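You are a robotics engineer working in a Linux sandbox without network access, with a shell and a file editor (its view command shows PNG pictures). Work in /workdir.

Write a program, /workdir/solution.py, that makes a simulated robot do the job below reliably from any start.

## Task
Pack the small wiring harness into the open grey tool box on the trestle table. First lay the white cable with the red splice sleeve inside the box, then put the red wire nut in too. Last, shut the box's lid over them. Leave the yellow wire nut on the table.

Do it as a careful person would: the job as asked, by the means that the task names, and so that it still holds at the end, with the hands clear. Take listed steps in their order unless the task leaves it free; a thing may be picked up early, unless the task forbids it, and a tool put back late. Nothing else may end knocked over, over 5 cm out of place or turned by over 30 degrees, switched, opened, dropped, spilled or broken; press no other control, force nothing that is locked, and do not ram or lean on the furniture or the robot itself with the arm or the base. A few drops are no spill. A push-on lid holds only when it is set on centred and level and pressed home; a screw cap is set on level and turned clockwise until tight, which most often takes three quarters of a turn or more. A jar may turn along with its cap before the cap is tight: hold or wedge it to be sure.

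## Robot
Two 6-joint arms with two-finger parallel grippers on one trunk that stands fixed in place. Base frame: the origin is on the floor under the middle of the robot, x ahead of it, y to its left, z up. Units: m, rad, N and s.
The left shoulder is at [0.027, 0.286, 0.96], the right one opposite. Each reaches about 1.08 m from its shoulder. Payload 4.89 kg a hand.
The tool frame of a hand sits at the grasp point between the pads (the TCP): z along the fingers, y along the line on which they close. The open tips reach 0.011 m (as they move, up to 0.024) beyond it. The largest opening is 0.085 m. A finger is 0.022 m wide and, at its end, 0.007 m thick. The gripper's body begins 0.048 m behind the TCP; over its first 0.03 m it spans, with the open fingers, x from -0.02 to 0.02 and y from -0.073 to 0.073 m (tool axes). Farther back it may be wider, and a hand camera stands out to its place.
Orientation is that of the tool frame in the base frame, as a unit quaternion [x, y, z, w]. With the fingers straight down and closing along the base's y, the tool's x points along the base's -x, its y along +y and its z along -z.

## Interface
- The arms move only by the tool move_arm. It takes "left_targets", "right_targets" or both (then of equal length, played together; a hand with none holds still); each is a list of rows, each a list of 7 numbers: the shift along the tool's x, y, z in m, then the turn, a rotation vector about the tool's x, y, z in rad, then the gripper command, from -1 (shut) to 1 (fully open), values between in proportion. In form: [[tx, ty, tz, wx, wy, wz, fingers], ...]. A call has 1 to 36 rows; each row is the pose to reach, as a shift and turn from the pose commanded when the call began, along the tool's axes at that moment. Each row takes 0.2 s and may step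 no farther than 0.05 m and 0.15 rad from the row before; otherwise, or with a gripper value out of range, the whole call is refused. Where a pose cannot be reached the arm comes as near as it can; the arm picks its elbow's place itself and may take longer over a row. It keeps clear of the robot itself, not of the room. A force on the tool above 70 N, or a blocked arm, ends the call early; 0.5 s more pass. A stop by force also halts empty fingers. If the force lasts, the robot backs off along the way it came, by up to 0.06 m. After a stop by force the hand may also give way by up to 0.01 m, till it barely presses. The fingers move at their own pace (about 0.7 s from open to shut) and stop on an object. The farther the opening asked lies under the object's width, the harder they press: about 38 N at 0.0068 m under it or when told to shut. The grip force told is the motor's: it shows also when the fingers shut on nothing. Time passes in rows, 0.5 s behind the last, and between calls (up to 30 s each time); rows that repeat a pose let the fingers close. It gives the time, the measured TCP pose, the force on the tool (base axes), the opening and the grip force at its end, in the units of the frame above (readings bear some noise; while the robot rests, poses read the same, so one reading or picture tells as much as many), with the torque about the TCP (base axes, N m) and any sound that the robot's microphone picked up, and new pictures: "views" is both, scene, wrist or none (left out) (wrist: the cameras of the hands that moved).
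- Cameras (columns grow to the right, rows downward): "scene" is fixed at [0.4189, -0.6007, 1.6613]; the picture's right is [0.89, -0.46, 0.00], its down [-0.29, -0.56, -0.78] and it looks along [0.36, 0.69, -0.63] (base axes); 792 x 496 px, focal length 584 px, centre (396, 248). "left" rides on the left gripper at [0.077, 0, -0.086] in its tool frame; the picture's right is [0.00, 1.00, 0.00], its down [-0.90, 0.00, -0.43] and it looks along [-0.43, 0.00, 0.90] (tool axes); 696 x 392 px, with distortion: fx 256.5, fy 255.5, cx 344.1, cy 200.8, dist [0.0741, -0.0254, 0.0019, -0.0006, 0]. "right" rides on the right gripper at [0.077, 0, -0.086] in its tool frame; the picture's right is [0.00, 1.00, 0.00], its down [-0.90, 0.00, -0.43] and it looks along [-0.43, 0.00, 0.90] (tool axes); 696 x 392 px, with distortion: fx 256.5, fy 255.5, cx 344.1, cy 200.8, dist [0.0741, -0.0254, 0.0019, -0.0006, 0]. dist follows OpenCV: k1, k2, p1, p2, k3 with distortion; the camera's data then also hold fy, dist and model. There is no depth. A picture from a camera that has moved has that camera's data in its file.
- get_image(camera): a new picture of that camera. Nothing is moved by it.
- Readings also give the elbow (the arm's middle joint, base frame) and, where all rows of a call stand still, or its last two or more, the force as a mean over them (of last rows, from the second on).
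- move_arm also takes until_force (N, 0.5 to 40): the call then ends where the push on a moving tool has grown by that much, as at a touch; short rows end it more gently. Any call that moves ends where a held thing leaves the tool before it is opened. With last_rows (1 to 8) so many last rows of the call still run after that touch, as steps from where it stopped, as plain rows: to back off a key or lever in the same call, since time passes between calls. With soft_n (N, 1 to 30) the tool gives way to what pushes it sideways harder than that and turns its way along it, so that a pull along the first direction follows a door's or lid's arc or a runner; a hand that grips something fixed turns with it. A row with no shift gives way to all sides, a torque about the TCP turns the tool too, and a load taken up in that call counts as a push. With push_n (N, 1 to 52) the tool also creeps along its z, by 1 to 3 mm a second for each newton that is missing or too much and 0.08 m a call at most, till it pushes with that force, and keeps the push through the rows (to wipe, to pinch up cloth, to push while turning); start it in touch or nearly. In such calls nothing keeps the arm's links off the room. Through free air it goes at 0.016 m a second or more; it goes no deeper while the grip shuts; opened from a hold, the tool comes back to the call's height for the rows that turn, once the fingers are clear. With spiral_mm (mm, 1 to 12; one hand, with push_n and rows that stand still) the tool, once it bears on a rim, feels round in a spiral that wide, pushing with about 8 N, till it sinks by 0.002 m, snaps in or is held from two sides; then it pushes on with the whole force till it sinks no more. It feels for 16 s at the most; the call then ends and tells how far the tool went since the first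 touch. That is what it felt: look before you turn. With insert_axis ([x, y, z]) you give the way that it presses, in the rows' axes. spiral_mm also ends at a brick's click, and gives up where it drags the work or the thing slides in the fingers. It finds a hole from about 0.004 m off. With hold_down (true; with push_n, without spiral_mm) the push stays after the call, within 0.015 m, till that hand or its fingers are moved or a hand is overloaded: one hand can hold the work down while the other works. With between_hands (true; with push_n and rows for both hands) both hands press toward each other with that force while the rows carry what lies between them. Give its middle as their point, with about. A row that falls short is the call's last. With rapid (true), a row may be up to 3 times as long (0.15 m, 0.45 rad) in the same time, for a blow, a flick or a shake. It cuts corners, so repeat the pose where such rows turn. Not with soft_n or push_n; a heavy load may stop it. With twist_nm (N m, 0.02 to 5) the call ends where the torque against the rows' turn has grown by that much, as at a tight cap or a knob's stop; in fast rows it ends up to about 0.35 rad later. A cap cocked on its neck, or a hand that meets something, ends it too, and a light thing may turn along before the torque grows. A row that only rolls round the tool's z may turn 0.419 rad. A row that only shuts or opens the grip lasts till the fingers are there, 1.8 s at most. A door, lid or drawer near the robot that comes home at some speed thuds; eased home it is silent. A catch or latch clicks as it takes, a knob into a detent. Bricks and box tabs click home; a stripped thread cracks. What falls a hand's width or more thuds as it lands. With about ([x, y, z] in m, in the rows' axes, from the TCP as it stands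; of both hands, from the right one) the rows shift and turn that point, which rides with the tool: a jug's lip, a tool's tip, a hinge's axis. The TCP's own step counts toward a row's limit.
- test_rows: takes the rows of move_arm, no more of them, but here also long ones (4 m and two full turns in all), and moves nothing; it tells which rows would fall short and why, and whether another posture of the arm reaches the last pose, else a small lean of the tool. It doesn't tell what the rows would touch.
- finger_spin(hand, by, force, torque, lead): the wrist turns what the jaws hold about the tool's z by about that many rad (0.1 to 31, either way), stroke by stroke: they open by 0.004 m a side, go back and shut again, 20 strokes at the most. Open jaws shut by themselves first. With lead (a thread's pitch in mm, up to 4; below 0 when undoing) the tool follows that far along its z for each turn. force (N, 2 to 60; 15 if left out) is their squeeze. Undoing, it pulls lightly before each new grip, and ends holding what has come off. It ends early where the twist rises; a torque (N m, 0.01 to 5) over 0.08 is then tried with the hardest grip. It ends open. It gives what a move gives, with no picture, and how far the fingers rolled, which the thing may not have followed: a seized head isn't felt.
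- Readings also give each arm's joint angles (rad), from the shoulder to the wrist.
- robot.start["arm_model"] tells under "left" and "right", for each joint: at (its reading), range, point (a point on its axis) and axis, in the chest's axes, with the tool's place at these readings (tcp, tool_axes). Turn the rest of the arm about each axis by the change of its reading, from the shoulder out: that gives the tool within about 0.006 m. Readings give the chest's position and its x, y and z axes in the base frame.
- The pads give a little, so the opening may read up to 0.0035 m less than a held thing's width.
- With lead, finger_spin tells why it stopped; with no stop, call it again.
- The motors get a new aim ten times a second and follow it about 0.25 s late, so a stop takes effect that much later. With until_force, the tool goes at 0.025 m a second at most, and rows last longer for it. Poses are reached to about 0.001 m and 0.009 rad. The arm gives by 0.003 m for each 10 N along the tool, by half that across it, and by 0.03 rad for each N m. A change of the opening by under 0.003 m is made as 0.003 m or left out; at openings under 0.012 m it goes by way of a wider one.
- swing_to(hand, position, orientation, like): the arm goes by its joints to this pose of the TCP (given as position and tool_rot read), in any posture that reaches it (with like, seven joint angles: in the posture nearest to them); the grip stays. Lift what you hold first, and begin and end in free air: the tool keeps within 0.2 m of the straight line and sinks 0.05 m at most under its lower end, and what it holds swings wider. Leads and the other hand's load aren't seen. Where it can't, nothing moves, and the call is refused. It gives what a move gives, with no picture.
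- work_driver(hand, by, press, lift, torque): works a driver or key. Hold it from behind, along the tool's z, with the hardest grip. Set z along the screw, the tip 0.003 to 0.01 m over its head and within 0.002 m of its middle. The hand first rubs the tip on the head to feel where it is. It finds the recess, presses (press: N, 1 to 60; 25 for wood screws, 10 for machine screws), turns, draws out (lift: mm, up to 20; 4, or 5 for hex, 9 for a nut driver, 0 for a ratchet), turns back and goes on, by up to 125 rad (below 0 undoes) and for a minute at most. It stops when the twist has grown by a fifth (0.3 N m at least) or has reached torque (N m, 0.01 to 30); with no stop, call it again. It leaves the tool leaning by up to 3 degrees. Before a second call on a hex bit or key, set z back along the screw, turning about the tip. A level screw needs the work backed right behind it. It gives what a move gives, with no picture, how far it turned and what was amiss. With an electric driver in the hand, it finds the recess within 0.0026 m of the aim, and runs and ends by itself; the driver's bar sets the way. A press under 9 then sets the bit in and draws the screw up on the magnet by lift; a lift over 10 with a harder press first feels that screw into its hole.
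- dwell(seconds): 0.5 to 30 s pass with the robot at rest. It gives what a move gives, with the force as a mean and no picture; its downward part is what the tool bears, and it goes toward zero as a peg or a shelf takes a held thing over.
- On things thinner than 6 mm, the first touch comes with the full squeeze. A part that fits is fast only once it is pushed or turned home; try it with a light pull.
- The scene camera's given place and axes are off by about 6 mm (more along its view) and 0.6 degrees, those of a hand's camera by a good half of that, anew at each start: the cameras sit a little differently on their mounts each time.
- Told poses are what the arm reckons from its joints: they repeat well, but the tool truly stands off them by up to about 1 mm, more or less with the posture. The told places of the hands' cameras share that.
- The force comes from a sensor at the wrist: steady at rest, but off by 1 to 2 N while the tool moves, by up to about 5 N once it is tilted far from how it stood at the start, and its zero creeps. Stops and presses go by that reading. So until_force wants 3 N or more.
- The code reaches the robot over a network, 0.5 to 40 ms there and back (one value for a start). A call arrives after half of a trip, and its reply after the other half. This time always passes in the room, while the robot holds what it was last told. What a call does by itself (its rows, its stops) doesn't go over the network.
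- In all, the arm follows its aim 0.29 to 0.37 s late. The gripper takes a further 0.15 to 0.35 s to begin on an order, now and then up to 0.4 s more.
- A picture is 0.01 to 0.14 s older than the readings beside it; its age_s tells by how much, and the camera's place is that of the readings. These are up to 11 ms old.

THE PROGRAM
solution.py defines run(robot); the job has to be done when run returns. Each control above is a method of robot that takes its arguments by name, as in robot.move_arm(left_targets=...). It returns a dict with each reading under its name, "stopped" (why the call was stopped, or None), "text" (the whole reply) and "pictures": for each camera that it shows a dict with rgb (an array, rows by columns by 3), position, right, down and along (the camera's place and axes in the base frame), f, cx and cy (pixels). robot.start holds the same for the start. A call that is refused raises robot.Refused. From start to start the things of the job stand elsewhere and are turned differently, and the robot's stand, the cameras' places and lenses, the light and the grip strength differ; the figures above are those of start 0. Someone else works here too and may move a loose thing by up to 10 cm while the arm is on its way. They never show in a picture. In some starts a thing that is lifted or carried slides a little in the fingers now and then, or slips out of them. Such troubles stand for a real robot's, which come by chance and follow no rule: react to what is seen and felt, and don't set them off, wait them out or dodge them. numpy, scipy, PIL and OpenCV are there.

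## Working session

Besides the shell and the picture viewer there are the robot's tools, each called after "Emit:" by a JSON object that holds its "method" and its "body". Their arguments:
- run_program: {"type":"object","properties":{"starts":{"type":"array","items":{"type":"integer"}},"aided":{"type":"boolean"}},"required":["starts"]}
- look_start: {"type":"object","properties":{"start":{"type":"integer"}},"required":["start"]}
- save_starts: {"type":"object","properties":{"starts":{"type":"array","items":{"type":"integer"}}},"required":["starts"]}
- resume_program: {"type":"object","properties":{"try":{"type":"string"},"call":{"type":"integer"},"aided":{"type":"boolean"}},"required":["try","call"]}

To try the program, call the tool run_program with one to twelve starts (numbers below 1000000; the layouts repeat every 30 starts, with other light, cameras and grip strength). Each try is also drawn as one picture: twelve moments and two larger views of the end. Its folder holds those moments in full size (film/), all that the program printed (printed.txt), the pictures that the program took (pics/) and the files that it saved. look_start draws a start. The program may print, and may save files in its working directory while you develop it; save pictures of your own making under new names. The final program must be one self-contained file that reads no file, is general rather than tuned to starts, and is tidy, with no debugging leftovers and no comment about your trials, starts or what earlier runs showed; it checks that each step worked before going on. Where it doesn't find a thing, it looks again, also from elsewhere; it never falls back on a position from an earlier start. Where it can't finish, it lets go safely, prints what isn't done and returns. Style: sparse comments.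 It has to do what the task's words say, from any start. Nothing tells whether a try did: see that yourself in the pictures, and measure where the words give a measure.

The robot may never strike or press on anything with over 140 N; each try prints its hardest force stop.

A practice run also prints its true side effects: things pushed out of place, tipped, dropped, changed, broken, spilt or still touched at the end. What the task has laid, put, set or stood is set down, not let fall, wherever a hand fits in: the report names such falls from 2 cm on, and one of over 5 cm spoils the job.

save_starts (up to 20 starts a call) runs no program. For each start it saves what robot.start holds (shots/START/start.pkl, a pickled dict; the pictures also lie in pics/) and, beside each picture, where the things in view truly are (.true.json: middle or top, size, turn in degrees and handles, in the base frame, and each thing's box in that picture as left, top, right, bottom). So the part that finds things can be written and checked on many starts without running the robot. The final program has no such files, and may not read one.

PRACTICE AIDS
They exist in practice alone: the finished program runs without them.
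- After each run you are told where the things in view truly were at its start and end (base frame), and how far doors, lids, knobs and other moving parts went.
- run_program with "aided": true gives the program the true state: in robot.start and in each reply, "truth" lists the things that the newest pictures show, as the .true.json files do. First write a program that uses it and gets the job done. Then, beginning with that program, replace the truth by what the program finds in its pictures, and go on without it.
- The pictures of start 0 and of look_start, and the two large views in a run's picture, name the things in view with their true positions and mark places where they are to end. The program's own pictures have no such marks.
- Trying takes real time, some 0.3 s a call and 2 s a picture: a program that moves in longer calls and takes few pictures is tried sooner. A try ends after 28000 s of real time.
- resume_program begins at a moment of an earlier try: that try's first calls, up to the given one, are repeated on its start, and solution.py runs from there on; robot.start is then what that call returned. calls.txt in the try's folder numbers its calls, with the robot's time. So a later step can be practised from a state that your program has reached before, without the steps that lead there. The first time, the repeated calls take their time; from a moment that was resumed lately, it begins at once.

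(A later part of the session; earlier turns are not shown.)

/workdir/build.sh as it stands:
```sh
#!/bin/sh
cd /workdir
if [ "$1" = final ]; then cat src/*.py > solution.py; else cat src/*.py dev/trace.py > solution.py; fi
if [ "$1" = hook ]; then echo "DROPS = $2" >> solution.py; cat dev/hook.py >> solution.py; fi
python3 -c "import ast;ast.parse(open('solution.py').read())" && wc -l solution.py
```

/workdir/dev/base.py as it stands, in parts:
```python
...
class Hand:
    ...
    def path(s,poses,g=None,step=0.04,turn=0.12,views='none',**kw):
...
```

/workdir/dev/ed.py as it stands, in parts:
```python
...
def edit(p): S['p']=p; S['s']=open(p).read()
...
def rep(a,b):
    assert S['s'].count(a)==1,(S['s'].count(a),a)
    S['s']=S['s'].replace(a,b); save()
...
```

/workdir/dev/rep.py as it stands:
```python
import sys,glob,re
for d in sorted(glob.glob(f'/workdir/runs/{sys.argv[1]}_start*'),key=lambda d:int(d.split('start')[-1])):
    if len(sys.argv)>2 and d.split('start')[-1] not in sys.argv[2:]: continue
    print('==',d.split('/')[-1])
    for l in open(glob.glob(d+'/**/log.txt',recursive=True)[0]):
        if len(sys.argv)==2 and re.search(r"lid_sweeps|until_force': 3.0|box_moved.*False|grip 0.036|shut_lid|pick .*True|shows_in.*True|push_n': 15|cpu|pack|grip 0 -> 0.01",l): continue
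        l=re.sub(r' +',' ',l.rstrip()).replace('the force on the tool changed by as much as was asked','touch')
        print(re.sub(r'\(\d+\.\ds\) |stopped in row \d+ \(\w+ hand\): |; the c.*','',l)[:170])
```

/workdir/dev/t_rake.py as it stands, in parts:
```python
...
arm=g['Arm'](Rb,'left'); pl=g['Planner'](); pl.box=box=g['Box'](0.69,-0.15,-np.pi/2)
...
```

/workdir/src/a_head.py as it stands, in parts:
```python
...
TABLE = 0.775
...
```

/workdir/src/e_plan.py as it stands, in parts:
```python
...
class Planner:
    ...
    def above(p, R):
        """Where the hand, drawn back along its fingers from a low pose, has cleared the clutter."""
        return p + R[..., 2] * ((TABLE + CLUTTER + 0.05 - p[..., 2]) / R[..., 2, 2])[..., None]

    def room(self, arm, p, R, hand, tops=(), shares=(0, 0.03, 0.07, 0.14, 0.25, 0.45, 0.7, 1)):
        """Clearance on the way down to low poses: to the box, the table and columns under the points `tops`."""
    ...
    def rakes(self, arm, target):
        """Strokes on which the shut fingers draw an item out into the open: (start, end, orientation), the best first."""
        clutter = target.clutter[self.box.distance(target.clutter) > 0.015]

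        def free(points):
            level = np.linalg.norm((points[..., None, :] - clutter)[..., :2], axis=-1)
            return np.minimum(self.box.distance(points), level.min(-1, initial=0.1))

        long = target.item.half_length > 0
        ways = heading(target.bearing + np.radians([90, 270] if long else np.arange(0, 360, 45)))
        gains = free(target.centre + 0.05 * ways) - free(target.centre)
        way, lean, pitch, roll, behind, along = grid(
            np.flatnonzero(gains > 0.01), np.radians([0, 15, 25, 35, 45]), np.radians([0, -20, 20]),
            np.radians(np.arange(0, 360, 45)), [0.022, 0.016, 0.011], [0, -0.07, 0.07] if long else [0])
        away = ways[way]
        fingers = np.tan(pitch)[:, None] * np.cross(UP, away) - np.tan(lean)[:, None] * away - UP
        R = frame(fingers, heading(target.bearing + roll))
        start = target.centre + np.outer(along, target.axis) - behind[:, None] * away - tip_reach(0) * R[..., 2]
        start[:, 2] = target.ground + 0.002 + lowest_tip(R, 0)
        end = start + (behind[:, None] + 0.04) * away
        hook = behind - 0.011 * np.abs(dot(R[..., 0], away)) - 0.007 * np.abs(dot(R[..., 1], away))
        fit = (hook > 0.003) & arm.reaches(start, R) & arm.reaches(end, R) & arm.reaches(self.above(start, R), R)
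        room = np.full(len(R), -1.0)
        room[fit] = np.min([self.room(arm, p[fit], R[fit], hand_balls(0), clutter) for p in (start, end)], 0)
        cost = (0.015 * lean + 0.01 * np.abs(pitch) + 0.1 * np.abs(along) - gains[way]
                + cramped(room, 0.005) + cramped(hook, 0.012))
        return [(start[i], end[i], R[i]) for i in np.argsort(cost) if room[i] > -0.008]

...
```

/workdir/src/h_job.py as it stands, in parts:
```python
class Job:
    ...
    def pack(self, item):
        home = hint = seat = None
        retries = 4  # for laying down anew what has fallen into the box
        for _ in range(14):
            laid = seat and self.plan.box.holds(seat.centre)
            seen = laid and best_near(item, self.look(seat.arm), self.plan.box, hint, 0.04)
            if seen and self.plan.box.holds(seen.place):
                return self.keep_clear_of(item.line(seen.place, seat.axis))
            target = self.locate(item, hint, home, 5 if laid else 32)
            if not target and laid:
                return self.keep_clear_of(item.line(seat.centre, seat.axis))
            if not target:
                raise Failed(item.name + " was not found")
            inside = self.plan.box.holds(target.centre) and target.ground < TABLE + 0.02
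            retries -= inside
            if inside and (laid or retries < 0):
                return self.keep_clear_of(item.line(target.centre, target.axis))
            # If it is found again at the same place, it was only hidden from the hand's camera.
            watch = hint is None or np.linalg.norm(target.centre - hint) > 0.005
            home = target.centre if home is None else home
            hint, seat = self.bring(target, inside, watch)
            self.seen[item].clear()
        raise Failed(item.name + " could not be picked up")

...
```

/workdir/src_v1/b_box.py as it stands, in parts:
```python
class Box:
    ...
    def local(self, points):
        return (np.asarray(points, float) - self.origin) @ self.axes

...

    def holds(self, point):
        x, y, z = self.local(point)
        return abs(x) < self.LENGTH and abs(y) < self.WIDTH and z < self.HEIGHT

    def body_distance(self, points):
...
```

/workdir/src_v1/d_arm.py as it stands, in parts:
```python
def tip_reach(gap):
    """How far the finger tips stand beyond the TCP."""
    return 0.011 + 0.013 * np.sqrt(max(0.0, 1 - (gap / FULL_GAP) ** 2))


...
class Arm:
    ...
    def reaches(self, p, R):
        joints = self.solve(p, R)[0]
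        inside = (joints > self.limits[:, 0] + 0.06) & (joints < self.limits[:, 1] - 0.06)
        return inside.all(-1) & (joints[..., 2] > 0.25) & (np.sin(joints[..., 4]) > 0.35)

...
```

```bash
cd /workdir && cat src/f_findbox.py src/g_findred.py
```

```text
def box_outline(spacing):
    """Points on the box's edges in its own frame, and the edges' directions there."""
    edges, on_lid = [], []
    for x, y, z in ((Box.LENGTH, Box.WIDTH, Box.HEIGHT), (Box.LENGTH - 0.003, Box.WIDTH - 0.003, 0.002)):
        edges += [((0.015 - x, s * y, z), (x - 0.015, s * y, z)) for s in (-1, 1)]
        edges += [((s * x, 0.015 - y, z), (s * x, y - 0.015, z)) for s in (-1, 1)]
    for x, r, d in ((Box.LENGTH + 0.001, Box.LID_REACH, 0), (Box.LENGTH - 0.003, Box.LID_REACH - 0.003, Box.LID_DEPTH - 0.003)):
        on_lid += [((0.02 - x, r, d), (x - 0.02, r, d))]
        on_lid += [((s * x, 0.02, d), (s * x, r - 0.02, d)) for s in (-1, 1)]
    edges += list(Box.HINGE + np.array(on_lid) @ Box.lid_axes(Box.OPEN).T)
    points, directions = [], []
    for a, b in np.array(edges):
        count = int(np.linalg.norm(b - a) / spacing) + 1
        points.append(np.linspace(a, b, count))
        directions.append(np.tile(unit(b - a), (count, 1)))
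    return np.concatenate(points), np.concatenate(directions)


def edge_support(view, points, directions, sigma):
    """From 0 to 1: how well the picture shows an edge along each direction at each point."""
    pixels = view.project(points)
    along = unit(view.project(points + 0.002 * directions) - pixels)
    maps = pixels.reshape(-1, pixels.shape[-2], 2).astype(np.float32)
    xx, xy, yy = np.moveaxis(cv2.remap(view.edges(sigma), maps, None, cv2.INTER_LINEAR).reshape(*pixels.shape[:-1], 3), -1, 0)
    c, s = along[..., 0], along[..., 1]
    lengthwise = np.sqrt(np.maximum(c * c * xx + 2 * c * s * xy + s * s * yy, 0))
    strength = np.maximum(np.sqrt(np.maximum(xx + yy - lengthwise ** 2, 0)) - 2 * lengthwise, 0)
    return strength / (strength + 0.04)


def box_score(views, box, poses, sigma):
    """Support for the visible edges of both the body and the lid, at several poses near the box's own."""
    points, directions = box_outline(0.01)
    parts = np.column_stack([points[:, 2] <= Box.HEIGHT, points[:, 2] > Box.HEIGHT])
    turns = np.swapaxes(turn(np.outer(poses[:, 2], UP)), 1, 2)
    origins = np.column_stack([poses[:, :2], np.full(len(poses), TABLE)])[:, None]
    totals, counts = np.full((len(poses), 2), 1.0), 10.0
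    for view in views:
        seen = view.sees(box.world(points)) & ~box.hides(box.world(points), view.eye)
        if seen.any():
            totals += edge_support(view, origins + points[seen] @ turns, directions[seen] @ turns, sigma) @ parts[seen]
            counts = counts + parts[seen].sum(0)
    return np.sqrt((totals / counts).prod(1))


def fit_box(views, box):
    """Move the box's outline onto the edges in the pictures; returns it with its score."""
    steps = np.column_stack(grid(*[(0, -1, 1)] * 3)) * [1, 1, 5]
    for size, sigma in ((0.008, 3.0), (0.004, 2.0), (0.002, 1.0), (0.0007, 1.0)):
        for _ in range(6):
            poses = box.pose + size * steps
            scores = box_score(views, box, poses, sigma)
            box = Box(*poses[scores.argmax()])
            if scores.argmax() == 0:
                break
    return box, float(scores.max())


def mean_fit(views, box):
    """Average the fits to single pictures, so that the cameras' errors cancel."""
    box = fit_box(views, box)[0]
    points = box.world(box_outline(0.01)[0])
    poses, weights = [], []
    for view in views:
        own, score = fit_box([view], box)
        poses.append(own.pose if own.apart(box) < 0.025 else box.pose)
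        weights.append(1 + (score * (view.sees(points) & ~box.hides(points, view.eye)).sum()) ** 2)
    return Box(*np.average(poses, 0, weights))


def search_box(views, middle=(0.8, 0), span=(0.48, 0.78), cell=0.01, pad=32):
    """Try the outline of the rim and the lid all over a region, then fit the best places."""
    xs, ys = (np.arange(m - s - pad * cell, m + s + pad * cell, cell) for m, s in zip(middle, span))
    points, directions = box_outline(0.02)
    points, directions = points[points[:, 2] > 0.05], directions[points[:, 2] > 0.05]
    levels = np.round(points[:, 2] / 0.005).astype(int)
    level_edge = np.abs(directions[:, 2]) < 0.1
    fine = np.stack(np.meshgrid(*[np.arange(2 * len(a)) * cell / 2 + a[0] - cell / 4 for a in (xs, ys)], indexing="ij"), -1)
    maps = {}
    for level, bearing in itertools.product(set(levels[level_edge]), range(18)):
        places = np.dstack([fine, np.full(fine.shape[:2], TABLE + 0.005 * level)])
        support = 0
        for view in views:
            seen = edge_support(view, places, heading(np.radians(10 * bearing)), 2.0) * view.sees(places)
            support = support + seen.reshape(len(xs), 2, len(ys), 2).max((1, 3))
        maps[level, bearing] = support.astype(np.float32)
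    yaws = np.radians(np.arange(0, 360, 3))
    scores = np.zeros((len(yaws), len(xs) - 2 * pad, len(ys) - 2 * pad), np.float32)
    for score, yaw in zip(scores, yaws):
        axes = turn([0, 0, yaw])
        for point, direction, level in zip(points[level_edge] @ axes.T, directions[level_edge] @ axes.T, levels[level_edge]):
            i, j = np.round(point[:2] / cell).astype(int) + pad
            bearing = round(np.degrees(np.arctan2(direction[1], direction[0])) / 10) % 18
            score += maps[level, bearing][i:i + score.shape[0], j:j + score.shape[1]]
    peaks = np.argwhere(scores == ndimage.maximum_filter(scores, 5, mode=("wrap", "nearest", "nearest")))
    peaks = peaks[np.argsort(-scores[tuple(peaks.T)])[:15]]
    fits = [fit_box(views, Box(xs[i + pad], ys[j + pad], yaws[k])) for k, i, j in peaks]
    return sorted(fits, key=lambda fit: -fit[1])


def redness(log):
    return log[..., 0] - log[..., 1] - 0.7 * np.abs(log[..., 1] - log[..., 2])


def yellowness(log):
    return log[..., 1] - log[..., 2] - 0.2 - np.maximum(np.abs(log[..., 0] - log[..., 1] - 0.3) - 0.1, 0)


def red_near(view, points, reach):
    """Whether a picture shows red within some distance of each point."""
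    offsets = np.column_stack(grid(*[np.linspace(-reach, reach, 5)] * 2)) @ view.axes[:2]
    return (redness(view.colours(points[:, None] + offsets)) > 0.38).any(1)


class Patch:
    """A connected patch of one colour in a picture."""

    def __init__(self, view, pixels, peak):
        self.view, self.pixels, self.peak = view, pixels, peak
        self.middle = pixels.mean(0)
        self.ray = view.ray(self.middle)

    def place(self, z):
        return self.view.at_height(self.middle, z)

    def area(self, z):
        """The area that it turns to the camera if it lies at this height."""
        return len(self.pixels) * self.view.scale(self.place(z)) ** 2 * (self.ray @ self.view.axes[2])

    def shape(self, z):
        """Its long axis, length and width on a level plane."""
        spreads, axes = np.linalg.eigh(np.cov(self.view.at_height(self.pixels, z)[:, :2].T))
        width, length = np.sqrt(12 * np.maximum(spreads, 0))
        return np.r_[axes[:, 1], 0], length, width

    def alone(self, z, on_wood):
        """The share of its outline that borders on a plain ground."""
        reach = max(2.0, 0.004 / self.view.scale(self.place(z)))
        spokes = heading(np.linspace(0, 2 * np.pi, 24, endpoint=False))[:, :2]
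        rim = self.pixels[(self.pixels @ spokes.T).argmax(0)]
        ring = self.view.index(rim + (reach + 1) * spokes)
        around, own = self.view.log[ring], np.median(self.view.log[self.view.index(self.pixels)], 0)
        wood = np.clip((around[:, 1] - own[1]) / 0.35, 0, 1) * (around[:, 0] > around[:, 2] + 0.03) if on_wood else 1
        return (self.view.clear[ring] * (redness(around) < 0.25) * wood).mean()

    def white_end(self, z):
        """How much whiter than its sides a line is that goes on from one of its ends."""
        axis = self.shape(z)[0]
        ways = heading(np.arctan2(axis[1], axis[0]) + np.radians(np.add.outer([0, 180], [-8, -4, 0, 4, 8]).ravel()))
        lines = self.place(z) + np.linspace(0.038, 0.078, 10)[:, None, None] * ways
        middle, left, right = (self.view.colours(lines + d * np.cross(UP, ways))[..., 2] for d in (0, 0.01, -0.01))
        return np.median(middle - np.maximum(left, right), 0).max()


def patches(view, measure=redness):
    value = measure(view.log)
    labels, _ = ndimage.label(value > 0.38, np.ones((3, 3)))
    found = []
    for number, window in enumerate(ndimage.find_objects(labels), 1):
        inside = labels[window] == number
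        if inside.sum() >= 5 and value[window][inside].max() > 0.52:
            pixels = (np.argwhere(inside) + [window[0].start, window[1].start])[:, ::-1].astype(float)
            patch = Patch(view, pixels, float(value[window][inside].max()))
            if patch.ray[2] < -0.25 and view.clear[view.index(patch.middle)]:
                found.append(patch)
    return found


def within(value, low, high, slack):
    """1 inside a range, fading to 0 at `slack` outside it."""
    return float(np.clip(1 - max(low - value, value - high, 0) / slack, 0, 1))


class Item:
    """A thing to pack. Its red mark shows `mark` above what it lies on; `gaps` are the openings that hold it."""

    mark, opening = 0.007, 0.036

    @classmethod
    def line(cls, centre, axis):
        return centre + np.arange(-cls.half_length, cls.half_length + 0.001, 0.01)[:, None] * axis

    @classmethod
    def fits(cls, gap):
        return cls.gaps[0] < gap < cls.gaps[1]


class Cable(Item):
    name, half_length, gaps = "the cable", 0.08, (0.004, 0.02)

    @staticmethod
    def rate(patch, z, on_wood):
        _, length, width = patch.shape(z)
        return (within(length, 0.044, 0.056, 0.03) * within(width, 0.013, 0.023, 0.008)
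                * within(patch.white_end(z), 0.28, 9, 0.2) * within(patch.peak, 0.8, 9, 0.4))


class Nut(Item):
    name, half_length, gaps = "the red wire nut", 0.0, (0.004, 0.03)

    @staticmethod
    def rate(patch, z, on_wood):
        """On its side it shows larger, like the end of a red handle: then it must lie quite free."""
        (_, length, width), area, alone = patch.shape(z), patch.area(z), patch.alone(z, on_wood)
        upright = within(area, 1.2e-4, 3.6e-4, 1.2e-4) * within(width, 0.008, 0.018, 0.005) * within(alone, 0.75, 1, 0.6)
        lying = within(area, 2.4e-4, 5.6e-4, 1.2e-4) * within(width, 0.008, 0.025, 0.005) * within(alone, 0.92, 1, 0.17)
        return max(upright, lying) * within(length, 0, 0.038, 0.012) * within(patch.peak, 0.8, 9, 0.4)


Sighting = namedtuple("Sighting", "rating place patch")


def sightings(item, view, box):
    """The patches of a picture that may be the item."""
    found = []
    for patch in patches(view):
        inside = box.holds(patch.place(TABLE + 0.013))
        z = TABLE + item.mark + Box.FLOOR * inside
        rating = item.rate(patch, z, not inside)
        if rating > 0.05:
            found.append(Sighting(rating, patch.place(z), patch))
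    return found


def best_near(item, view, box, point, reach):
    """The likeliest sighting whose line of sight passes near a point, or None."""
    def miss(sighting):
        return np.linalg.norm(np.cross(point - view.eye, sighting.patch.ray)) / reach

    near = [sighting for sighting in sightings(item, view, box) if sighting.rating > 0.2 and miss(sighting) < 1]
    return max(near, key=lambda sighting: sighting.rating / (1 + miss(sighting)), default=None)


def triangulate(marks, height=None):
    """The point that the patches show, the camera's shift on its mount, and the worst miss."""
    across = [np.eye(3) - np.outer(patch.ray, patch.ray) for patch in marks]
    rows = np.array([a @ np.hstack([np.eye(3), -patch.view.axes.T]) for a, patch in zip(across, marks)])
    sides = np.array([a @ patch.view.eye for a, patch in zip(across, marks)])
    trust = np.array([0, 0, 0.3 if height else 0, 0.15, 0.15, 0.15])
    fit = np.linalg.lstsq(np.vstack([*rows, np.diag(trust)]), np.r_[sides.ravel(), trust * [0, 0, height or 0, 0, 0, 0]], rcond=None)[0]
    return fit[:3], fit[3:], np.linalg.norm(rows @ fit - sides, axis=1).max()


class Target:
    """An item as measured from close by, with the outlines of what stands around it."""

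    def __init__(self, item, marks, box):
        self.item = item
        self.centre, self.mount, self.miss = triangulate(marks)
        self.ground = TABLE + Box.FLOOR * box.holds(self.centre)
        if abs(self.centre[2] - self.ground) < 0.024:
            self.centre, self.mount, _ = triangulate(marks, self.ground + item.mark)
        else:
            self.ground = self.centre[2] - item.mark
        self.axis = marks[0].shape(self.centre[2])[0]
        self.bearing = np.arctan2(self.axis[1], self.axis[0])
        self.standing = np.median([patch.area(self.centre[2]) for patch in marks]) < 3.4e-4
        self.height = 0.026 if self.standing else 0.015
        self.clutter = np.zeros((0, 3))

    def offset(self, points):
        """Level vectors from the item's middle line."""
        d = (points - self.centre) * [1, 1, 0]
        along = np.clip(d @ self.axis, -self.item.half_length, self.item.half_length)
        return d - along[..., None] * self.axis

    def shows_in(self, view):
        """Whether the item's red is still where it was measured."""
        top = np.r_[self.centre[:2], self.ground + self.height - 0.006]
        along = np.array([-0.15, 0.15]) * self.item.half_length
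        return red_near(view, top + np.outer(along, self.axis), 0.006).all()

    def survey(self, views):
        shift = self.mount @ views[0].axes
        points = relief(views, self.centre)
        red, points = red_near(views[0], points, 0.004), points + shift
        heights = points[:, 2] - self.ground
        own = (np.linalg.norm(self.offset(points), axis=1) < 0.012 + 0.006 * red) & (heights < self.height + 0.004)
        points = points[~own & (heights > 0.008)]
        long = spatial.cKDTree(points[:, :2]).query_ball_point(points[:, :2], 0.018, return_length=True) >= 24
        edges = points[long | (points[:, 2] > self.ground + 0.016)]
        edges[:, 2] = np.maximum(edges[:, 2], self.ground + 0.035)
        # Seen from the item, what lies just beyond an edge is taken to be solid too.
        tops = [edges + depth * unit(self.offset(edges)) for depth in (0, 0.006, 0.012)]
        for patch in patches(views[0], yellowness):
            if 0.4e-4 < patch.area(self.centre[2]) < 5e-4:
                rim = patch.place(TABLE + 0.012) + shift + 0.018 * heading(np.linspace(0, 2 * np.pi, 24))
                tops.append(rim + 0.02 * UP)
        self.clutter = np.concatenate(tops)
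```

```bash
cd /workdir && cat dev/ed.py && cat dev/t_rake.py && cat dev/hook.py && cat dev/trace.py
```

```text
S={}
def edit(p): S['p']=p; S['s']=open(p).read()
def save(): open(S['p'],'w').write(S['s'])
def rep(a,b):
    assert S['s'].count(a)==1,(S['s'].count(a),a)
    S['s']=S['s'].replace(a,b); save()
def span(a,b,new):
    s=S['s']; i=s.index(a); j=s.index(b,i) if b else len(s); S['s']=s[:i]+new+s[j:]; save()
from data import *
import time
g=lib(); np.set_printoptions(precision=3,suppress=True,linewidth=220)
class Rb: start=pickle.load(open('/workdir/shots/7/start.pkl','rb'))
arm=g['Arm'](Rb,'left'); pl=g['Planner'](); pl.box=box=g['Box'](0.69,-0.15,-np.pi/2)
class T: pass
for item in (g['Cable'],g['Nut']):
  for x,y,a in ((-.206,0,90),(-.21,0,87),(-.218,0,86),(-.226,0.01,88),(-.25,0,80),(-.16,0,90),(-.185,0,90),(-.1,.075,0),(-.18,.08,0)):
    t=T(); t.item=item; t.centre=box.world([x,y,0.007]); t.bearing=box.pose[2]+np.radians(a); t.axis=g['heading'](t.bearing); t.ground=.775+0.004*box.holds(t.centre); t.clutter=np.zeros((0,3))
    t0=time.time(); r=pl.rakes(arm,t)
    print(x,y,a,len(r),round(time.time()-t0,1),*((box.local(r[0][0]+0.024*r[0][2][:,2]),r[0][2][:,2]@box.axes,r[0][2][:,1]@box.axes) if r else ()))

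# ---- dev hook: open the fingers on the way, to try the recovery ----
_rng = np.random.default_rng()
_place = Job.place
def _drop(job, target, hold, relay):
    arm, item, box = hold.arm, target.item, job.plan.box
    todo = DROPS[item is Nut]
    if todo:
        (x0, x1), (y0, y1), (a0, a1) = todo.pop(0)
        s = np.sign(box.local(_S.setdefault('first', target.centre))[0])
        for _ in range(30):
            place = box.world([s * _rng.uniform(x0, x1), _rng.uniform(y0, y1), 0.2])
            T = turn(UP * (box.pose[2] - target.bearing + np.radians(_rng.uniform(a0, a1) + 180 * _rng.integers(2))))
            goal = (place, T @ hold.grasp[1])
            if job.plan.clearance(arm, *goal, hold.hand) > 0.005 and job.go(arm, [goal], hold.hand): break
            if not item.fits(arm.gap): break
        at = box.local(arm.p).round(2)
        arm.grip(0.03); arm.grip(0); job.held = None
        job.robot.get_image(camera='scene'); job.robot.get_image(camera=arm.name)
        t = _true(item)
        _log(f"HOOK{at[:2]}->{box.local(t['centre']).round(3)}y{(t['yaw'] - np.degrees(box.pose[2]) + 90) % 180 - 90:.0f}t{t['tilt']:.0f}")
        return None
    return _place(job, target, hold, relay)
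Job.place = _drop


# ---- development tracing (not part of the final program) ----
import time as _time, pickle as _pickle
np.set_printoptions(precision=4, suppress=True, linewidth=200)
_S = {'truth': {}, 'depth': 0, 'robot': None, 't': 0}
def _note(reply):
    _S['t'] = reply.get('t', _S['t'])
    first = {}
    for t in reply.get('truth', []) or []: first.setdefault(t['name'], t)
    _S['truth'].update(first)
_LOG = open('log.txt', 'w')
def _log(*a): print(f"[{_S['t']:6.1f}]", '  ' * _S['depth'], *a, flush=True, file=_LOG)
class _Spy:
    def __init__(s, r): s.r, s.start, s.Refused = r, r.start, r.Refused; _note(r.start)
    def __getattr__(s, n):
        def call(**k):
            reply = getattr(s.r, n)(**k); _note(reply)
            if n == 'move_arm':
                side = 'left' if 'left_targets' in k else 'right'
                extra = {a: b for a, b in k.items() if 'targets' not in a and a != 'views'}
                short = [l for l in reply['text'].splitlines() if 'short' in l or 'reach' in l]
                if reply['stopped'] or short or 'push_n' in extra: _log('.', side, extra, np.array(reply[side + '_position']), 'F', np.round(reply[side + '_wrist_force'], 1), 'gap', reply[side + '_finger_gap'], str(reply['stopped'])[:90], short)
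            for l in reply['text'].splitlines():
                if l.startswith('heard'): _log('!!', l)
            return reply
        return call
def _wrap(cls, name, show):
    f = getattr(cls, name)
    def g(*a, **k):
        _S['depth'] += 1; t0 = _time.process_time()
        try: r = f(*a, **k)
        finally: _S['depth'] -= 1
        _log(name, f'({_time.process_time() - t0:.1f}s)', show(r, *a, **k)); return r
    setattr(cls, name, g)
def _true(item): return _S['truth'].get('wire nut' if item is Nut else 'sleeved cable splice')
def _boxerr(box):
    b = _S['truth'].get('tool box'); s = f'{box.pose[:2]} {np.degrees(box.pose[2]):.1f}'
    return s + (f" err {(box.pose[:2] - b['centre'][:2]) * 1000} {(np.degrees(box.pose[2]) - b['yaw'] + 180) % 360 - 180:.1f}" if b else '')
def _meas(r, job, item, arm, vp, first, dist):
    if not r: return f'{item.name} at {first.place} rating {first.rating:.2f}: none'
    t, tr = r, _true(item)
    return f"{item.name} {t.centre} r {first.rating:.2f} yaw {np.degrees(np.arctan2(t.axis[1], t.axis[0])):.0f} ground {t.ground:.3f} miss {t.miss * 1000:.1f} pts {len(t.clutter)}" + (f" ERR {((t.centre - tr['centre']) * 1000).round(1)}" if tr else '')
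def _lean(R): return f'z {R[:, 2].round(2)} y {R[:, 1].round(2)}'
_wrap(Job, 'find_box', lambda r, j: _boxerr(j.plan.box))
_wrap(Job, 'box_moved', lambda r, j, v: f'{r} ' + _boxerr(j.plan.box))
_wrap(Job, 'measure', _meas)
_wrap(Job, 'look_at', lambda r, j, place, used, higher: f'{place} {higher} {r[0] and r[0].name} {len(r[1])}')
_wrap(Target, 'shows_in', lambda r, *a: r)
_wrap(Planner, 'handling', lambda r, pl, arm, *a: arm.name + (f' {r.grasp[0]} {_lean(r.grasp[1])} cost {r.cost * 1000:.1f}' if r else ' none'))
_wrap(Job, 'pick', lambda r, j, t, h, w: f'{r} {h.arm.name} gap {h.arm.gap}')
_wrap(Job, 'set_down', lambda r, j, arm, item, seat: f'{r} local {j.plan.box.local(seat.p)} {_lean(seat.R)} cost {seat.cost * 1000:.1f}')
_wrap(Job, 'pack', lambda r, j, item: f'{item.name} {j.plan.box.local(j.packed[-1 if item is Nut else -9])}')
_wrap(Job, 'lid_height', lambda r, *a: r and round(r, 4))
Job.lid_height = staticmethod(Job.lid_height)
_wrap(Planner, 'lid_sweeps', lambda r, pl, arm: f'{arm.name} {len(r)} ' + (f'cost {r[0][0]:.4f} {pl.box.local(r[0][1][-1][0])} {_lean(r[0][1][0][1])}' if r else ''))
_wrap(Job, 'rake', lambda r, j, t: f'{r}')
_wrap(Planner, 'rakes', lambda r, pl, arm, t: f'{arm.name} {len(r)} ' + (f'{r[0][0]} {r[0][1]} {_lean(r[0][2])}' if r else ''))
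_wrap(Job, 'shut_lid', lambda r, *a: '')
_grip = Arm.grip
def _g(s, o):
    r = _grip(s, o); _log('grip', o, '->', s.gap, s.p); return r
Arm.grip = _g
_go = Job.go
def _goo(s, arm, goals, hand):
    r = _go(s, arm, goals, hand)
    if r is None: _log('go FAILED', arm.name, len(goals), arm.p, goals[0][0] if goals else '')
    return r
Job.go = _goo
_run = run
def run(robot): _run(_Spy(robot)); _log('cpu', round(_time.process_time(), 1))
```

```bash
cd /workdir && python3 - <<'E'
import sys; sys.path.insert(0,'dev')
from ed import *
edit('src/b_box.py')
rep('''    def holds(self, point):
        x, y, z = self.local(point)
        return abs(x) < self.LENGTH and abs(y) < self.WIDTH and z < self.HEIGHT
''','''    def holds(self, points):
        p = self.local(points)
        return (np.abs(p[..., :2]) < [self.LENGTH, self.WIDTH]).all(-1) & (p[..., 2] < self.HEIGHT)
''')
edit('src/e_plan.py')
rep('''        start = target.centre + np.outer(along, target.axis) - behind[:, None] * away - tip_reach(0) * R[..., 2]
        start[:, 2]''','''        tip = target.centre + np.outer(along, target.axis) - behind[:, None] * away
        start = tip - tip_reach(0) * R[..., 2]
        start[:, 2]''')
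rep('''        fit = (hook > 0.003) & arm.reaches(start, R) & arm.reaches(end, R) & arm.reaches(self.above(start, R), R)
''','''        fit = (hook > 0.003) & (self.box.holds(tip) == self.box.holds(target.centre))
        fit &= arm.reaches(start, R) & arm.reaches(end, R) & arm.reaches(self.above(start, R), R)
''')
rep("if room[i] > -0.008]","if room[i] > -0.006]")
edit('src/h_job.py')
rep("inside = self.plan.box.holds(target.centre) and target.ground < TABLE + 0.02","inside = bool(self.plan.box.holds(target.centre) and target.ground < TABLE + 0.02)")
E
./build.sh && cd dev && python3 t_rake.py
```

```text
1304 solution.py
-0.206 0 90 0 0.2
-0.21 0 87 9 0.3 [-0.203 -0.07   0.007] [ 0.706 -0.037 -0.707] [-0.706  0.037 -0.707]
-0.218 0 86 135 0.2 [-0.207 -0.001  0.007] [ 0.705 -0.049 -0.707] [-0.705  0.049 -0.707]
-0.226 0.01 88 315 0.4 [-0.21   0.009  0.006] [ 0.573 -0.02  -0.819] [-0.819  0.029 -0.574]
-0.25 0 80 433 0.3 [-0.228 -0.004  0.005] [ 0.255 -0.045 -0.966] [-0.564  0.805 -0.186]
-0.16 0 90 20 0.2 [-0.182  0.     0.011] [-0.423  0.    -0.906] [0. 1. 0.]
-0.185 0 90 0 0.4
-0.1 0.075 0 0 0.4
-0.18 0.08 0 0 0.1
-0.206 0 90 0 0.3
-0.21 0 87 8 0.2 [-0.202  0.007  0.009] [ 0.676  0.273 -0.685] [0.525 0.473 0.707]
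-0.218 0 86 156 0.3 [-0.207 -0.001  0.007] [ 0.705 -0.049 -0.707] [-0.705  0.049 -0.707]
-0.226 0.01 88 276 0.4 [-0.21   0.009  0.006] [ 0.573 -0.02  -0.819] [-0.819  0.029 -0.574]
-0.25 0 80 424 0.3 [-0.228 -0.004  0.005] [ 0.255 -0.045 -0.966] [-0.564  0.805 -0.186]
-0.16 0 90 17 0.2 [-0.182  0.     0.011] [-0.423  0.    -0.906] [0. 1. 0.]
-0.185 0 90 0 0.5
-0.1 0.075 0 12 0.4 [-0.111  0.086  0.013] [-0.062  0.505 -0.861] [0.664 0.664 0.342]
-0.18 0.08 0 1 0.2 [-0.188  0.088  0.014] [-0.5    0.5   -0.707] [0.707 0.707 0.   ]
```

```bash
cd /workdir && ./build.sh hook "[[((.21,.22),(-.02,.02),(85,95)), ((.205,.215),(-.02,.02),(85,95))], []]"
```

```text
1329 solution.py
```

Emit:
{"method": "run_program", "body": {"starts": [157,153], "aided": true}}

```text
start 157: the program ran to its end; ended at 345 s after 151 calls; force stops 0; side effects: none; picture: runs/020_start157/film.png
truly, at the start (base frame, m): sleeved cable splice middle [0.686, 0.339, 0.78], turned 125.0 degrees; tool box middle [0.69, -0.15, 0.836], turned -90.0 degrees; wire nut middle [0.977, 0.232, 0.788], turned 70.0 degrees; tool box lid middle [0.865, -0.15, 0.992], turned to 105.0 degrees (shut 0.0, open 105.0)
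truly, at the end (base frame, m): sleeved cable splice middle [0.692, -0.098, 0.784], turned 74.0 degrees; tool box middle [0.69, -0.15, 0.836], turned -90.0 degrees; wire nut middle [0.719, -0.196, 0.792], turned -61.0 degrees; tool box lid middle [0.689, -0.15, 0.942], turned to -0.0 degrees (shut 0.0, open 105.0)
truly, parts that move: tool box lid turns from 0 (shut) to 105 (open) degrees: 105 at the start, -0 to 105 on the way, -0 at the end; screw gun chuck turns from 0 (shut) to 360 (open) degrees: -0 at the start, -0 to -0 on the way, -0 at the end; screw gun direction switch slides from 0 (shut) to 8 (open) mm: 0 at the start, 0 to 0 on the way, 0 at the end; third cleat screw slides from 0 (shut) to 16 (open) mm: -0 at the start, -0 to -0 on the way, -0 at the end; screw gun trigger slides from 0 (shut) to 8 (open) mm: -0 at the start, -0 to -0 on the way, -0 at the end; second cleat screw slides from 0 (shut) to 10 (open) mm: 0 at the start, 0 to 0 on the way, 0 at the end; first cleat screw slides from 0 (shut) to 10 (open) mm: 0 at the start, 0 to 0 on the way, 0 at the end; pack five release button turns from 0 (shut) to 12 (open) degrees: -0 at the start, -0 to -0 on the way, -0 at the end

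start 153: the program ran to its end; ended at 579 s after 244 calls; force stops 0; side effects: none; picture: runs/020_start153/film.png
truly, at the start (base frame, m): sleeved cable splice middle [0.758, 0.26, 0.78], turned 152.0 degrees; tool box middle [0.74, -0.2, 0.836], turned -90.0 degrees; wire nut middle [0.884, 0.238, 0.788], turned -138.0 degrees; tool box lid middle [0.915, -0.2, 0.992], turned to 105.0 degrees (shut 0.0, open 105.0)
truly, at the end (base frame, m): sleeved cable splice middle [0.742, -0.125, 0.784], turned 59.0 degrees; tool box middle [0.739, -0.2, 0.836], turned -90.0 degrees; wire nut middle [0.754, -0.222, 0.792], turned 151.0 degrees; tool box lid middle [0.738, -0.2, 0.942], turned to -0.0 degrees (shut 0.0, open 105.0)
truly, parts that move: tool box lid turns from 0 (shut) to 105 (open) degrees: 105 at the start, -0 to 105 on the way, -0 at the end; screw gun chuck turns from 0 (shut) to 360 (open) degrees: -0 at the start, -0 to -0 on the way, -0 at the end; screw gun direction switch slides from 0 (shut) to 8 (open) mm: 0 at the start, 0 to 0 on the way, 0 at the end; screw gun trigger slides from 0 (shut) to 8 (open) mm: -0 at the start, -0 to -0 on the way, -0 at the end; third cleat screw slides from 0 (shut) to 16 (open) mm: -0 at the start, -0 to -0 on the way, -0 at the end; pack five release button turns from 0 (shut) to 12 (open) degrees: -0 at the start, -0 to -0 on the way, -0 at the end; second cleat screw slides from 0 (shut) to 10 (open) mm: 0 at the start, 0 to 0 on the way, 0 at the end; first cleat screw slides from 0 (shut) to 10 (open) mm: 0 at the start, 0 to 0 on the way, 0 at the end
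```

```bash
cd /workdir && python3 dev/brief.py 020 && python3 dev/rep.py 020 153 | cut -c1-220 | head -120
```

```text
020_start153 box[1, 0] L C l2 GONE@65 L L C l2 g12 thud g0 HOOK[-0.22 0. ]->[-0.219 0.006 0.005]y87t0 L C l- r- TOUCH6@155 RAKE L C l- r- TOUCH6@203 RAKE L C l- r- TOUCH6@251 RAKE L L C l2 g12 thud g0 HOOK[-0.22 -0. ]->[-0.215 -0.001 0.005]y-88t0 L C l- r- TOUCH6@343 RAKE L C l- r- RAKE L L C l1 g12 set | L N l12 g15 set | click shut 
020_start157 box[0, 3] L C l2 GONE@64 L L C l2 g12 SLIP@113z0.97 thud nogo g0 HOOK[-0.36 0.03]->[-0.4 0.047 0.005]y39t0 L L C l1 g12 SLIP@160z0.98 thud nogo g0 HOOK[-0.29 0.02]->[-0.296 0.02 0.005]y11t0 L C l1 g12 set | L N l11 g23 set | click shut 
== 020_start153
[ 19.4] find_box [ 0.7414 -0.1995] 269.5 err [1.4413 0.4726] -0.5
[ 39.3] look_at [0.756 0.2553 0.782 ] 0 left 2103
[ 51.3] measure the cable [0.758 0.2606 0.7835] r 1.00 yaw 151 ground 0.775 miss 0.7 pts 129 ERR [0. 0.6 3.5]
[ 51.3] handling left [0.758 0.2606 0.801 ] z [ 0. 0. -1.] y [0.48 0.88 0. ] cost 2.9
[ 59.9] shows_in True
[ 65.1] shows_in False
[ 68.3] pick False left gap 0.0359
[ 70.5] look_at [0.758 0.2606 0.7835] 0 left 2044
[ 72.6] look_at [0.7132 0.2083 0.782 ] 0 left 2436
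[ 84.7] measure the cable [0.7159 0.2091 0.7835] r 1.00 yaw 151 ground 0.775 miss 0.5 pts 66 ERR [-0.1 1.1 3.5]
[ 84.7] handling left [0.7159 0.2091 0.801 ] z [ 0. 0. -1.] y [0.48 0.87 0. ] cost 2.7
[ 96.2] shows_in True
[ 100.9] shows_in True
[ 103.3] grip 0 -> 0.012 [0.7155 0.2089 0.8015]
[ 106.4] pick True left gap 0.012
[ 114.3] !! heard: thud
[ 114.3] grip 0.03 -> 0.0296 [0.7489 0.0186 0.974 ]
[ 116.4] grip 0 -> 0.0 [0.7489 0.0186 0.974 ]
[ 116.4] HOOK[-0.22 0. ]->[-0.219 0.006 0.005]y87t0
[ 118.5] look_at [0.7489 0.0186 0.775 ] 0 left 1541
[ 134.8] measure the cable [0.7493 0.0199 0.7841] r 1.00 yaw 177 ground 0.775 miss 0.9 pts 1455 ERR [0.3 0.9 4.1]
[ 134.8] handling left none
[ 134.8] handling right none
[ 134.8] rakes left 138 [0.7496 0.0259 0.7989] [0.7526 0.0768 0.7989] z [-0.04 -0.71 -0.71] y [ 0.04 0.71 -0.71]
[ 155.3] . left {'until_force': 6.0} [0.7491 0.0253 0.8047] F [-1.6 -0.3 3.4] gap 0.0 touch; the []
[ 163.5] rake True
[ 169.6] look_at [0.7493 0.0199 0.7841] 0 left 1637
[ 182.7] measure the cable [0.7498 0.0249 0.7838] r 1.00 yaw 175 ground 0.775 miss 0.6 pts 1869 ERR [-0.2 0.9 3.8]
[ 182.7] handling left none
[ 182.7] handling right none
[ 182.7] rakes left 260 [0.7499 0.0259 0.7989] [0.7544 0.0817 0.7989] z [-0.06 -0.7 -0.71] y [ 0.06 0.7 -0.71]
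[ 203.3] . left {'until_force': 6.0} [0.7494 0.0261 0.8047] F [-1.6 -0.4 3. ] gap 0.0 touch; the []
[ 211.7] rake True
[ 217.8] look_at [0.7498 0.0249 0.7838] 0 left 1651
[ 231.2] measure the cable [0.7505 0.032 0.7834] r 1.00 yaw 176 ground 0.775 miss 0.7 pts 2337 ERR [0.5 1. 3.4]
[ 231.2] handling left none
[ 231.2] handling right none
[ 231.2] rakes left 330 [0.7504 0.0298 0.8007] [0.754 0.0857 0.8007] z [-0.04 -0.57 -0.82] y [ 0.05 0.82 -0.57]
[ 251.5] . left {'until_force': 6.0} [0.7509 0.0299 0.8052] F [-1.4 -0.6 2.1] gap 0.0 touch; the []
[ 259.8] rake True
[ 264.8] look_at [0.7505 0.032 0.7834] 0 left 1686
[ 266.9] look_at [0.7537 0.0882 0.782 ] 0 left 2002
[ 279.5] measure the cable [0.7535 0.0861 0.7834] r 1.00 yaw 176 ground 0.775 miss 0.6 pts 588 ERR [-0.5 0.1 3.4]
[ 279.5] handling left [0.7535 0.0861 0.801 ] z [ 0. 0. -1.] y [0.07 1. 0. ] cost 2.5
[ 289.1] shows_in True
[ 293.9] shows_in True
[ 296.0] grip 0 -> 0.012 [0.754 0.0862 0.8008]
[ 299.1] pick True left gap 0.012
[ 302.9] !! heard: thud
[ 302.9] grip 0.03 -> 0.0296 [0.7414 0.0156 0.9755]
[ 305.1] grip 0 -> 0.0 [0.7414 0.0156 0.9755]
[ 305.1] HOOK[-0.22 -0. ]->[-0.215 -0.001 0.005]y-88t0
[ 308.6] look_at [0.7414 0.0156 0.775 ] 0 left 1594
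[ 321.9] measure the cable [0.7416 0.0167 0.7847] r 1.00 yaw -179 ground 0.775 miss 1.6 pts 1494 ERR [-0.4 1.7 4.7]
[ 321.9] handling left none
[ 321.9] handling right none
[ 321.9] rakes left 66 [0.7415 0.0226 0.7989] [0.7402 0.0736 0.7989] z [ 0.02 -0.71 -0.71] y [-0.02 0.71 -0.71]
[ 343.9] . left {'until_force': 6.0} [0.7419 0.0227 0.8046] F [-1.8 -0.8 2.6] gap 0.0 touch; the []
[ 352.1] rake True
[ 358.3] look_at [0.7416 0.0167 0.7847] 0 left 1581
[ 371.5] measure the cable [0.7417 0.0376 0.7834] r 1.00 yaw -179 ground 0.775 miss 0.5 pts 1698 ERR [0.7 0.6 3.4]
[ 371.5] handling left none
[ 371.5] handling right none
[ 371.5] rakes left 392 [0.742 0.0258 0.8034] [0.7405 0.0877 0.8034] z [ 0.01 -0.42 -0.91] y [ 1. 0.02 -0. ]
[ 399.7] rake True
[ 403.0] look_at [0.7417 0.0376 0.7834] 0 left 1816
[ 405.1] look_at [0.7405 0.1002 0.782 ] 0 left 2151
[ 418.3] measure the cable [0.74 0.098 0.7835] r 1.00 yaw -179 ground 0.775 miss 0.4 pts 1116 ERR [-0. 1. 3.5]
[ 418.3] handling left [0.74 0.098 0.801] z [ 0. 0. -1.] y [-0.02 1. 0. ] cost 1.8
[ 427.7] shows_in True
[ 432.7] shows_in True
[ 435.0] grip 0 -> 0.012 [0.7398 0.0977 0.8011]
[ 438.1] pick True left gap 0.012
[ 442.5] box_moved False [ 0.7414 -0.1995] 269.5 err [1.4413 0.4726] -0.5
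[ 456.0] grip 0.036 -> 0.0357 [ 0.743 -0.1248 0.8027]
[ 459.1] set_down True local [-0.075 -0. 0.03 ] z [ 0. 0. -1.] y [-0.86 0.51 0. ] cost 1.7
[ 459.1] pack the cable [-0.0747 0.001 0.026 ]
[ 463.0] look_at [0.8874 0.2447 0.782 ] 0 left 1235
[ 478.1] measure the red wire nut [0.884 0.239 0.7833] r 1.00 yaw 46 ground 0.775 miss 0.6 pts 1908 ERR [-0. 1. -4.7]
[ 478.1] handling left [0.8768 0.2408 0.8025] z [ 0.17 -0.04 -0.98] y [0.25 0.97 0. ] cost 12.5
[ 491.6] shows_in True
[ 496.4] shows_in True
[ 498.5] grip 0 -> 0.0151 [0.8777 0.2411 0.803 ]
[ 501.6] pick True left gap 0.0151
[ 506.5] box_moved False [ 0.7414 -0.1995] 269.5 err [1.4413 0.4726] -0.5
[ 519.8] grip 0.036 -> 0.0357 [ 0.7534 -0.2183 0.8049]
[ 522.8] set_down True local [0.0185 0.0113 0.0315] z [ 0.09 -0.15 -0.98] y [0.87 0.49 0. ] cost 2.6
[ 522.8] pack the red wire nut [0.0217 0.0136 0.026 ]
[ 522.8] lid_sweeps left 0
[ 522.8] lid_sweeps right 14 cost 0.0075 [-0.05 -0.0609 0.2439] z [ 0.45 0.13 -0.88] y [ 0. -0.99 -0.15]
[ 537.7] box_moved False [ 0.7414 -0.1995] 269.5 err [1.4413 0.4726] -0.5
[ 563.4] . right {'until_force': 3.0} [ 0.681 -0.1489 0.9845] F [1.7 0.7 1.7] gap 0.0 touch; the []
[ 563.4] lid_height 0.0059
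[ 565.7] . right {'push_n': 15.0} [ 0.6801 -0.1488 0.9778] F [-3.3 -0.4 15.3] gap 0.0 None []
[ 565.7] !! heard: click
[ 569.5] . right {'until_force': 3.0} [ 0.6808 -0.1493 0.978 ] F [0.9 0.6 0.7] gap 0.0 touch; the []
[ 569.5] lid_height -0.0005
[ 571.2] shut_lid (3.4s)
[ 578.6] cpu 44.9
```

```bash
cd /workdir && ./build.sh && cp -r src src_v2 && grep -c DROPS solution.py; cat dev/brief.py
```

```text
1304 solution.py
0
import sys,glob,re
for run in sys.argv[1:]:
  for d in sorted(glob.glob(f'/workdir/runs/{run}_start*'),key=lambda d:int(d.split('start')[-1])):
    out=[]; looks=0
    for l in open(glob.glob(d+'/**/log.txt',recursive=True)[0]):
        l=re.sub(r' +',' ',l.rstrip()); t=l[1:l.index(']')].strip().split('.')[0]; nums=lambda s:np_(s)
        m=re.search
        if 'find_box' in l: out.append('box'+(str([round(float(x)) for x in m(r'err \[(.*?)\]',l).group(1).split()]) if 'err' in l else ''))
        elif 'look_at' in l: out.append('l' if 'None' in l else 'H' if '0.17 ' in l.split(']')[2] else 'L')
        elif ' measure ' in l: out.append('m-none' if 'ground' not in l else ('C' if 'cable' in l else 'N')+(m(r'ground (\S+)',l).group(1) if 'ground 0.775' not in l else ''))
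        elif 'handling' in l: out.append(l.split(') ')[1][0]+('-' if 'none' in l else m(r'cost (\d+)',l).group(1)))
        elif 'left the tool' in l: out.append(f'SLIP@{t}z'+m(r'\] ?F',l).string.split('] F')[0].split()[-1][:4])
        elif 'shows_in' in l and 'False' in l: out.append(f'GONE@{t}')
        elif 'thud' in l: out.append('thud')
        elif 'click' in l: out.append('click')
        elif 'heard' in l: out.append(l[l.index('heard'):])
        elif ' . ' in l and 'until_force' in l and "3.0" not in l.split('}')[0]:
            gap=float(m(r'gap (\S+)',l).group(1)); f=m(r"': (\d+)",l).group(1)
            if gap>0.03 or gap<0.002 or f!='4': out.append(f'TOUCH{f}@{t}')
        elif ' . ' in l and 'push_n' not in l and 'until_force' not in l: out.append('STOP '+l[-80:])
        elif 'push_n' in l and '15.0}' not in l and '3.0}' not in l: out.append('press+')
        elif 'grip 0 ->' in l: out.append('g'+str(round(1000*float(m(r'-> (\S+)',l).group(1)))))
        elif 'set_down' in l: out.append('set' if 'True' in l else 'NOSET')
        elif 'box_moved' in l and 'True' in l: out.append('BOXMOVED')
        elif 'go FAILED' in l: out.append('nogo')
        elif ' pack ' in l: out.append('|')
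        elif ' rake ' in l: out.append('RAKE' if 'True' in l else 'norake')
        elif 'shut_lid' in l: out.append('shut')
        elif 'HOOK' in l: out.append(l[l.index('HOOK'):])
    print(d.split('/')[-1],' '.join(out),open(d+'/printed.txt').read().strip()[:200] if glob.glob(d+'/printed.txt') else '')
```

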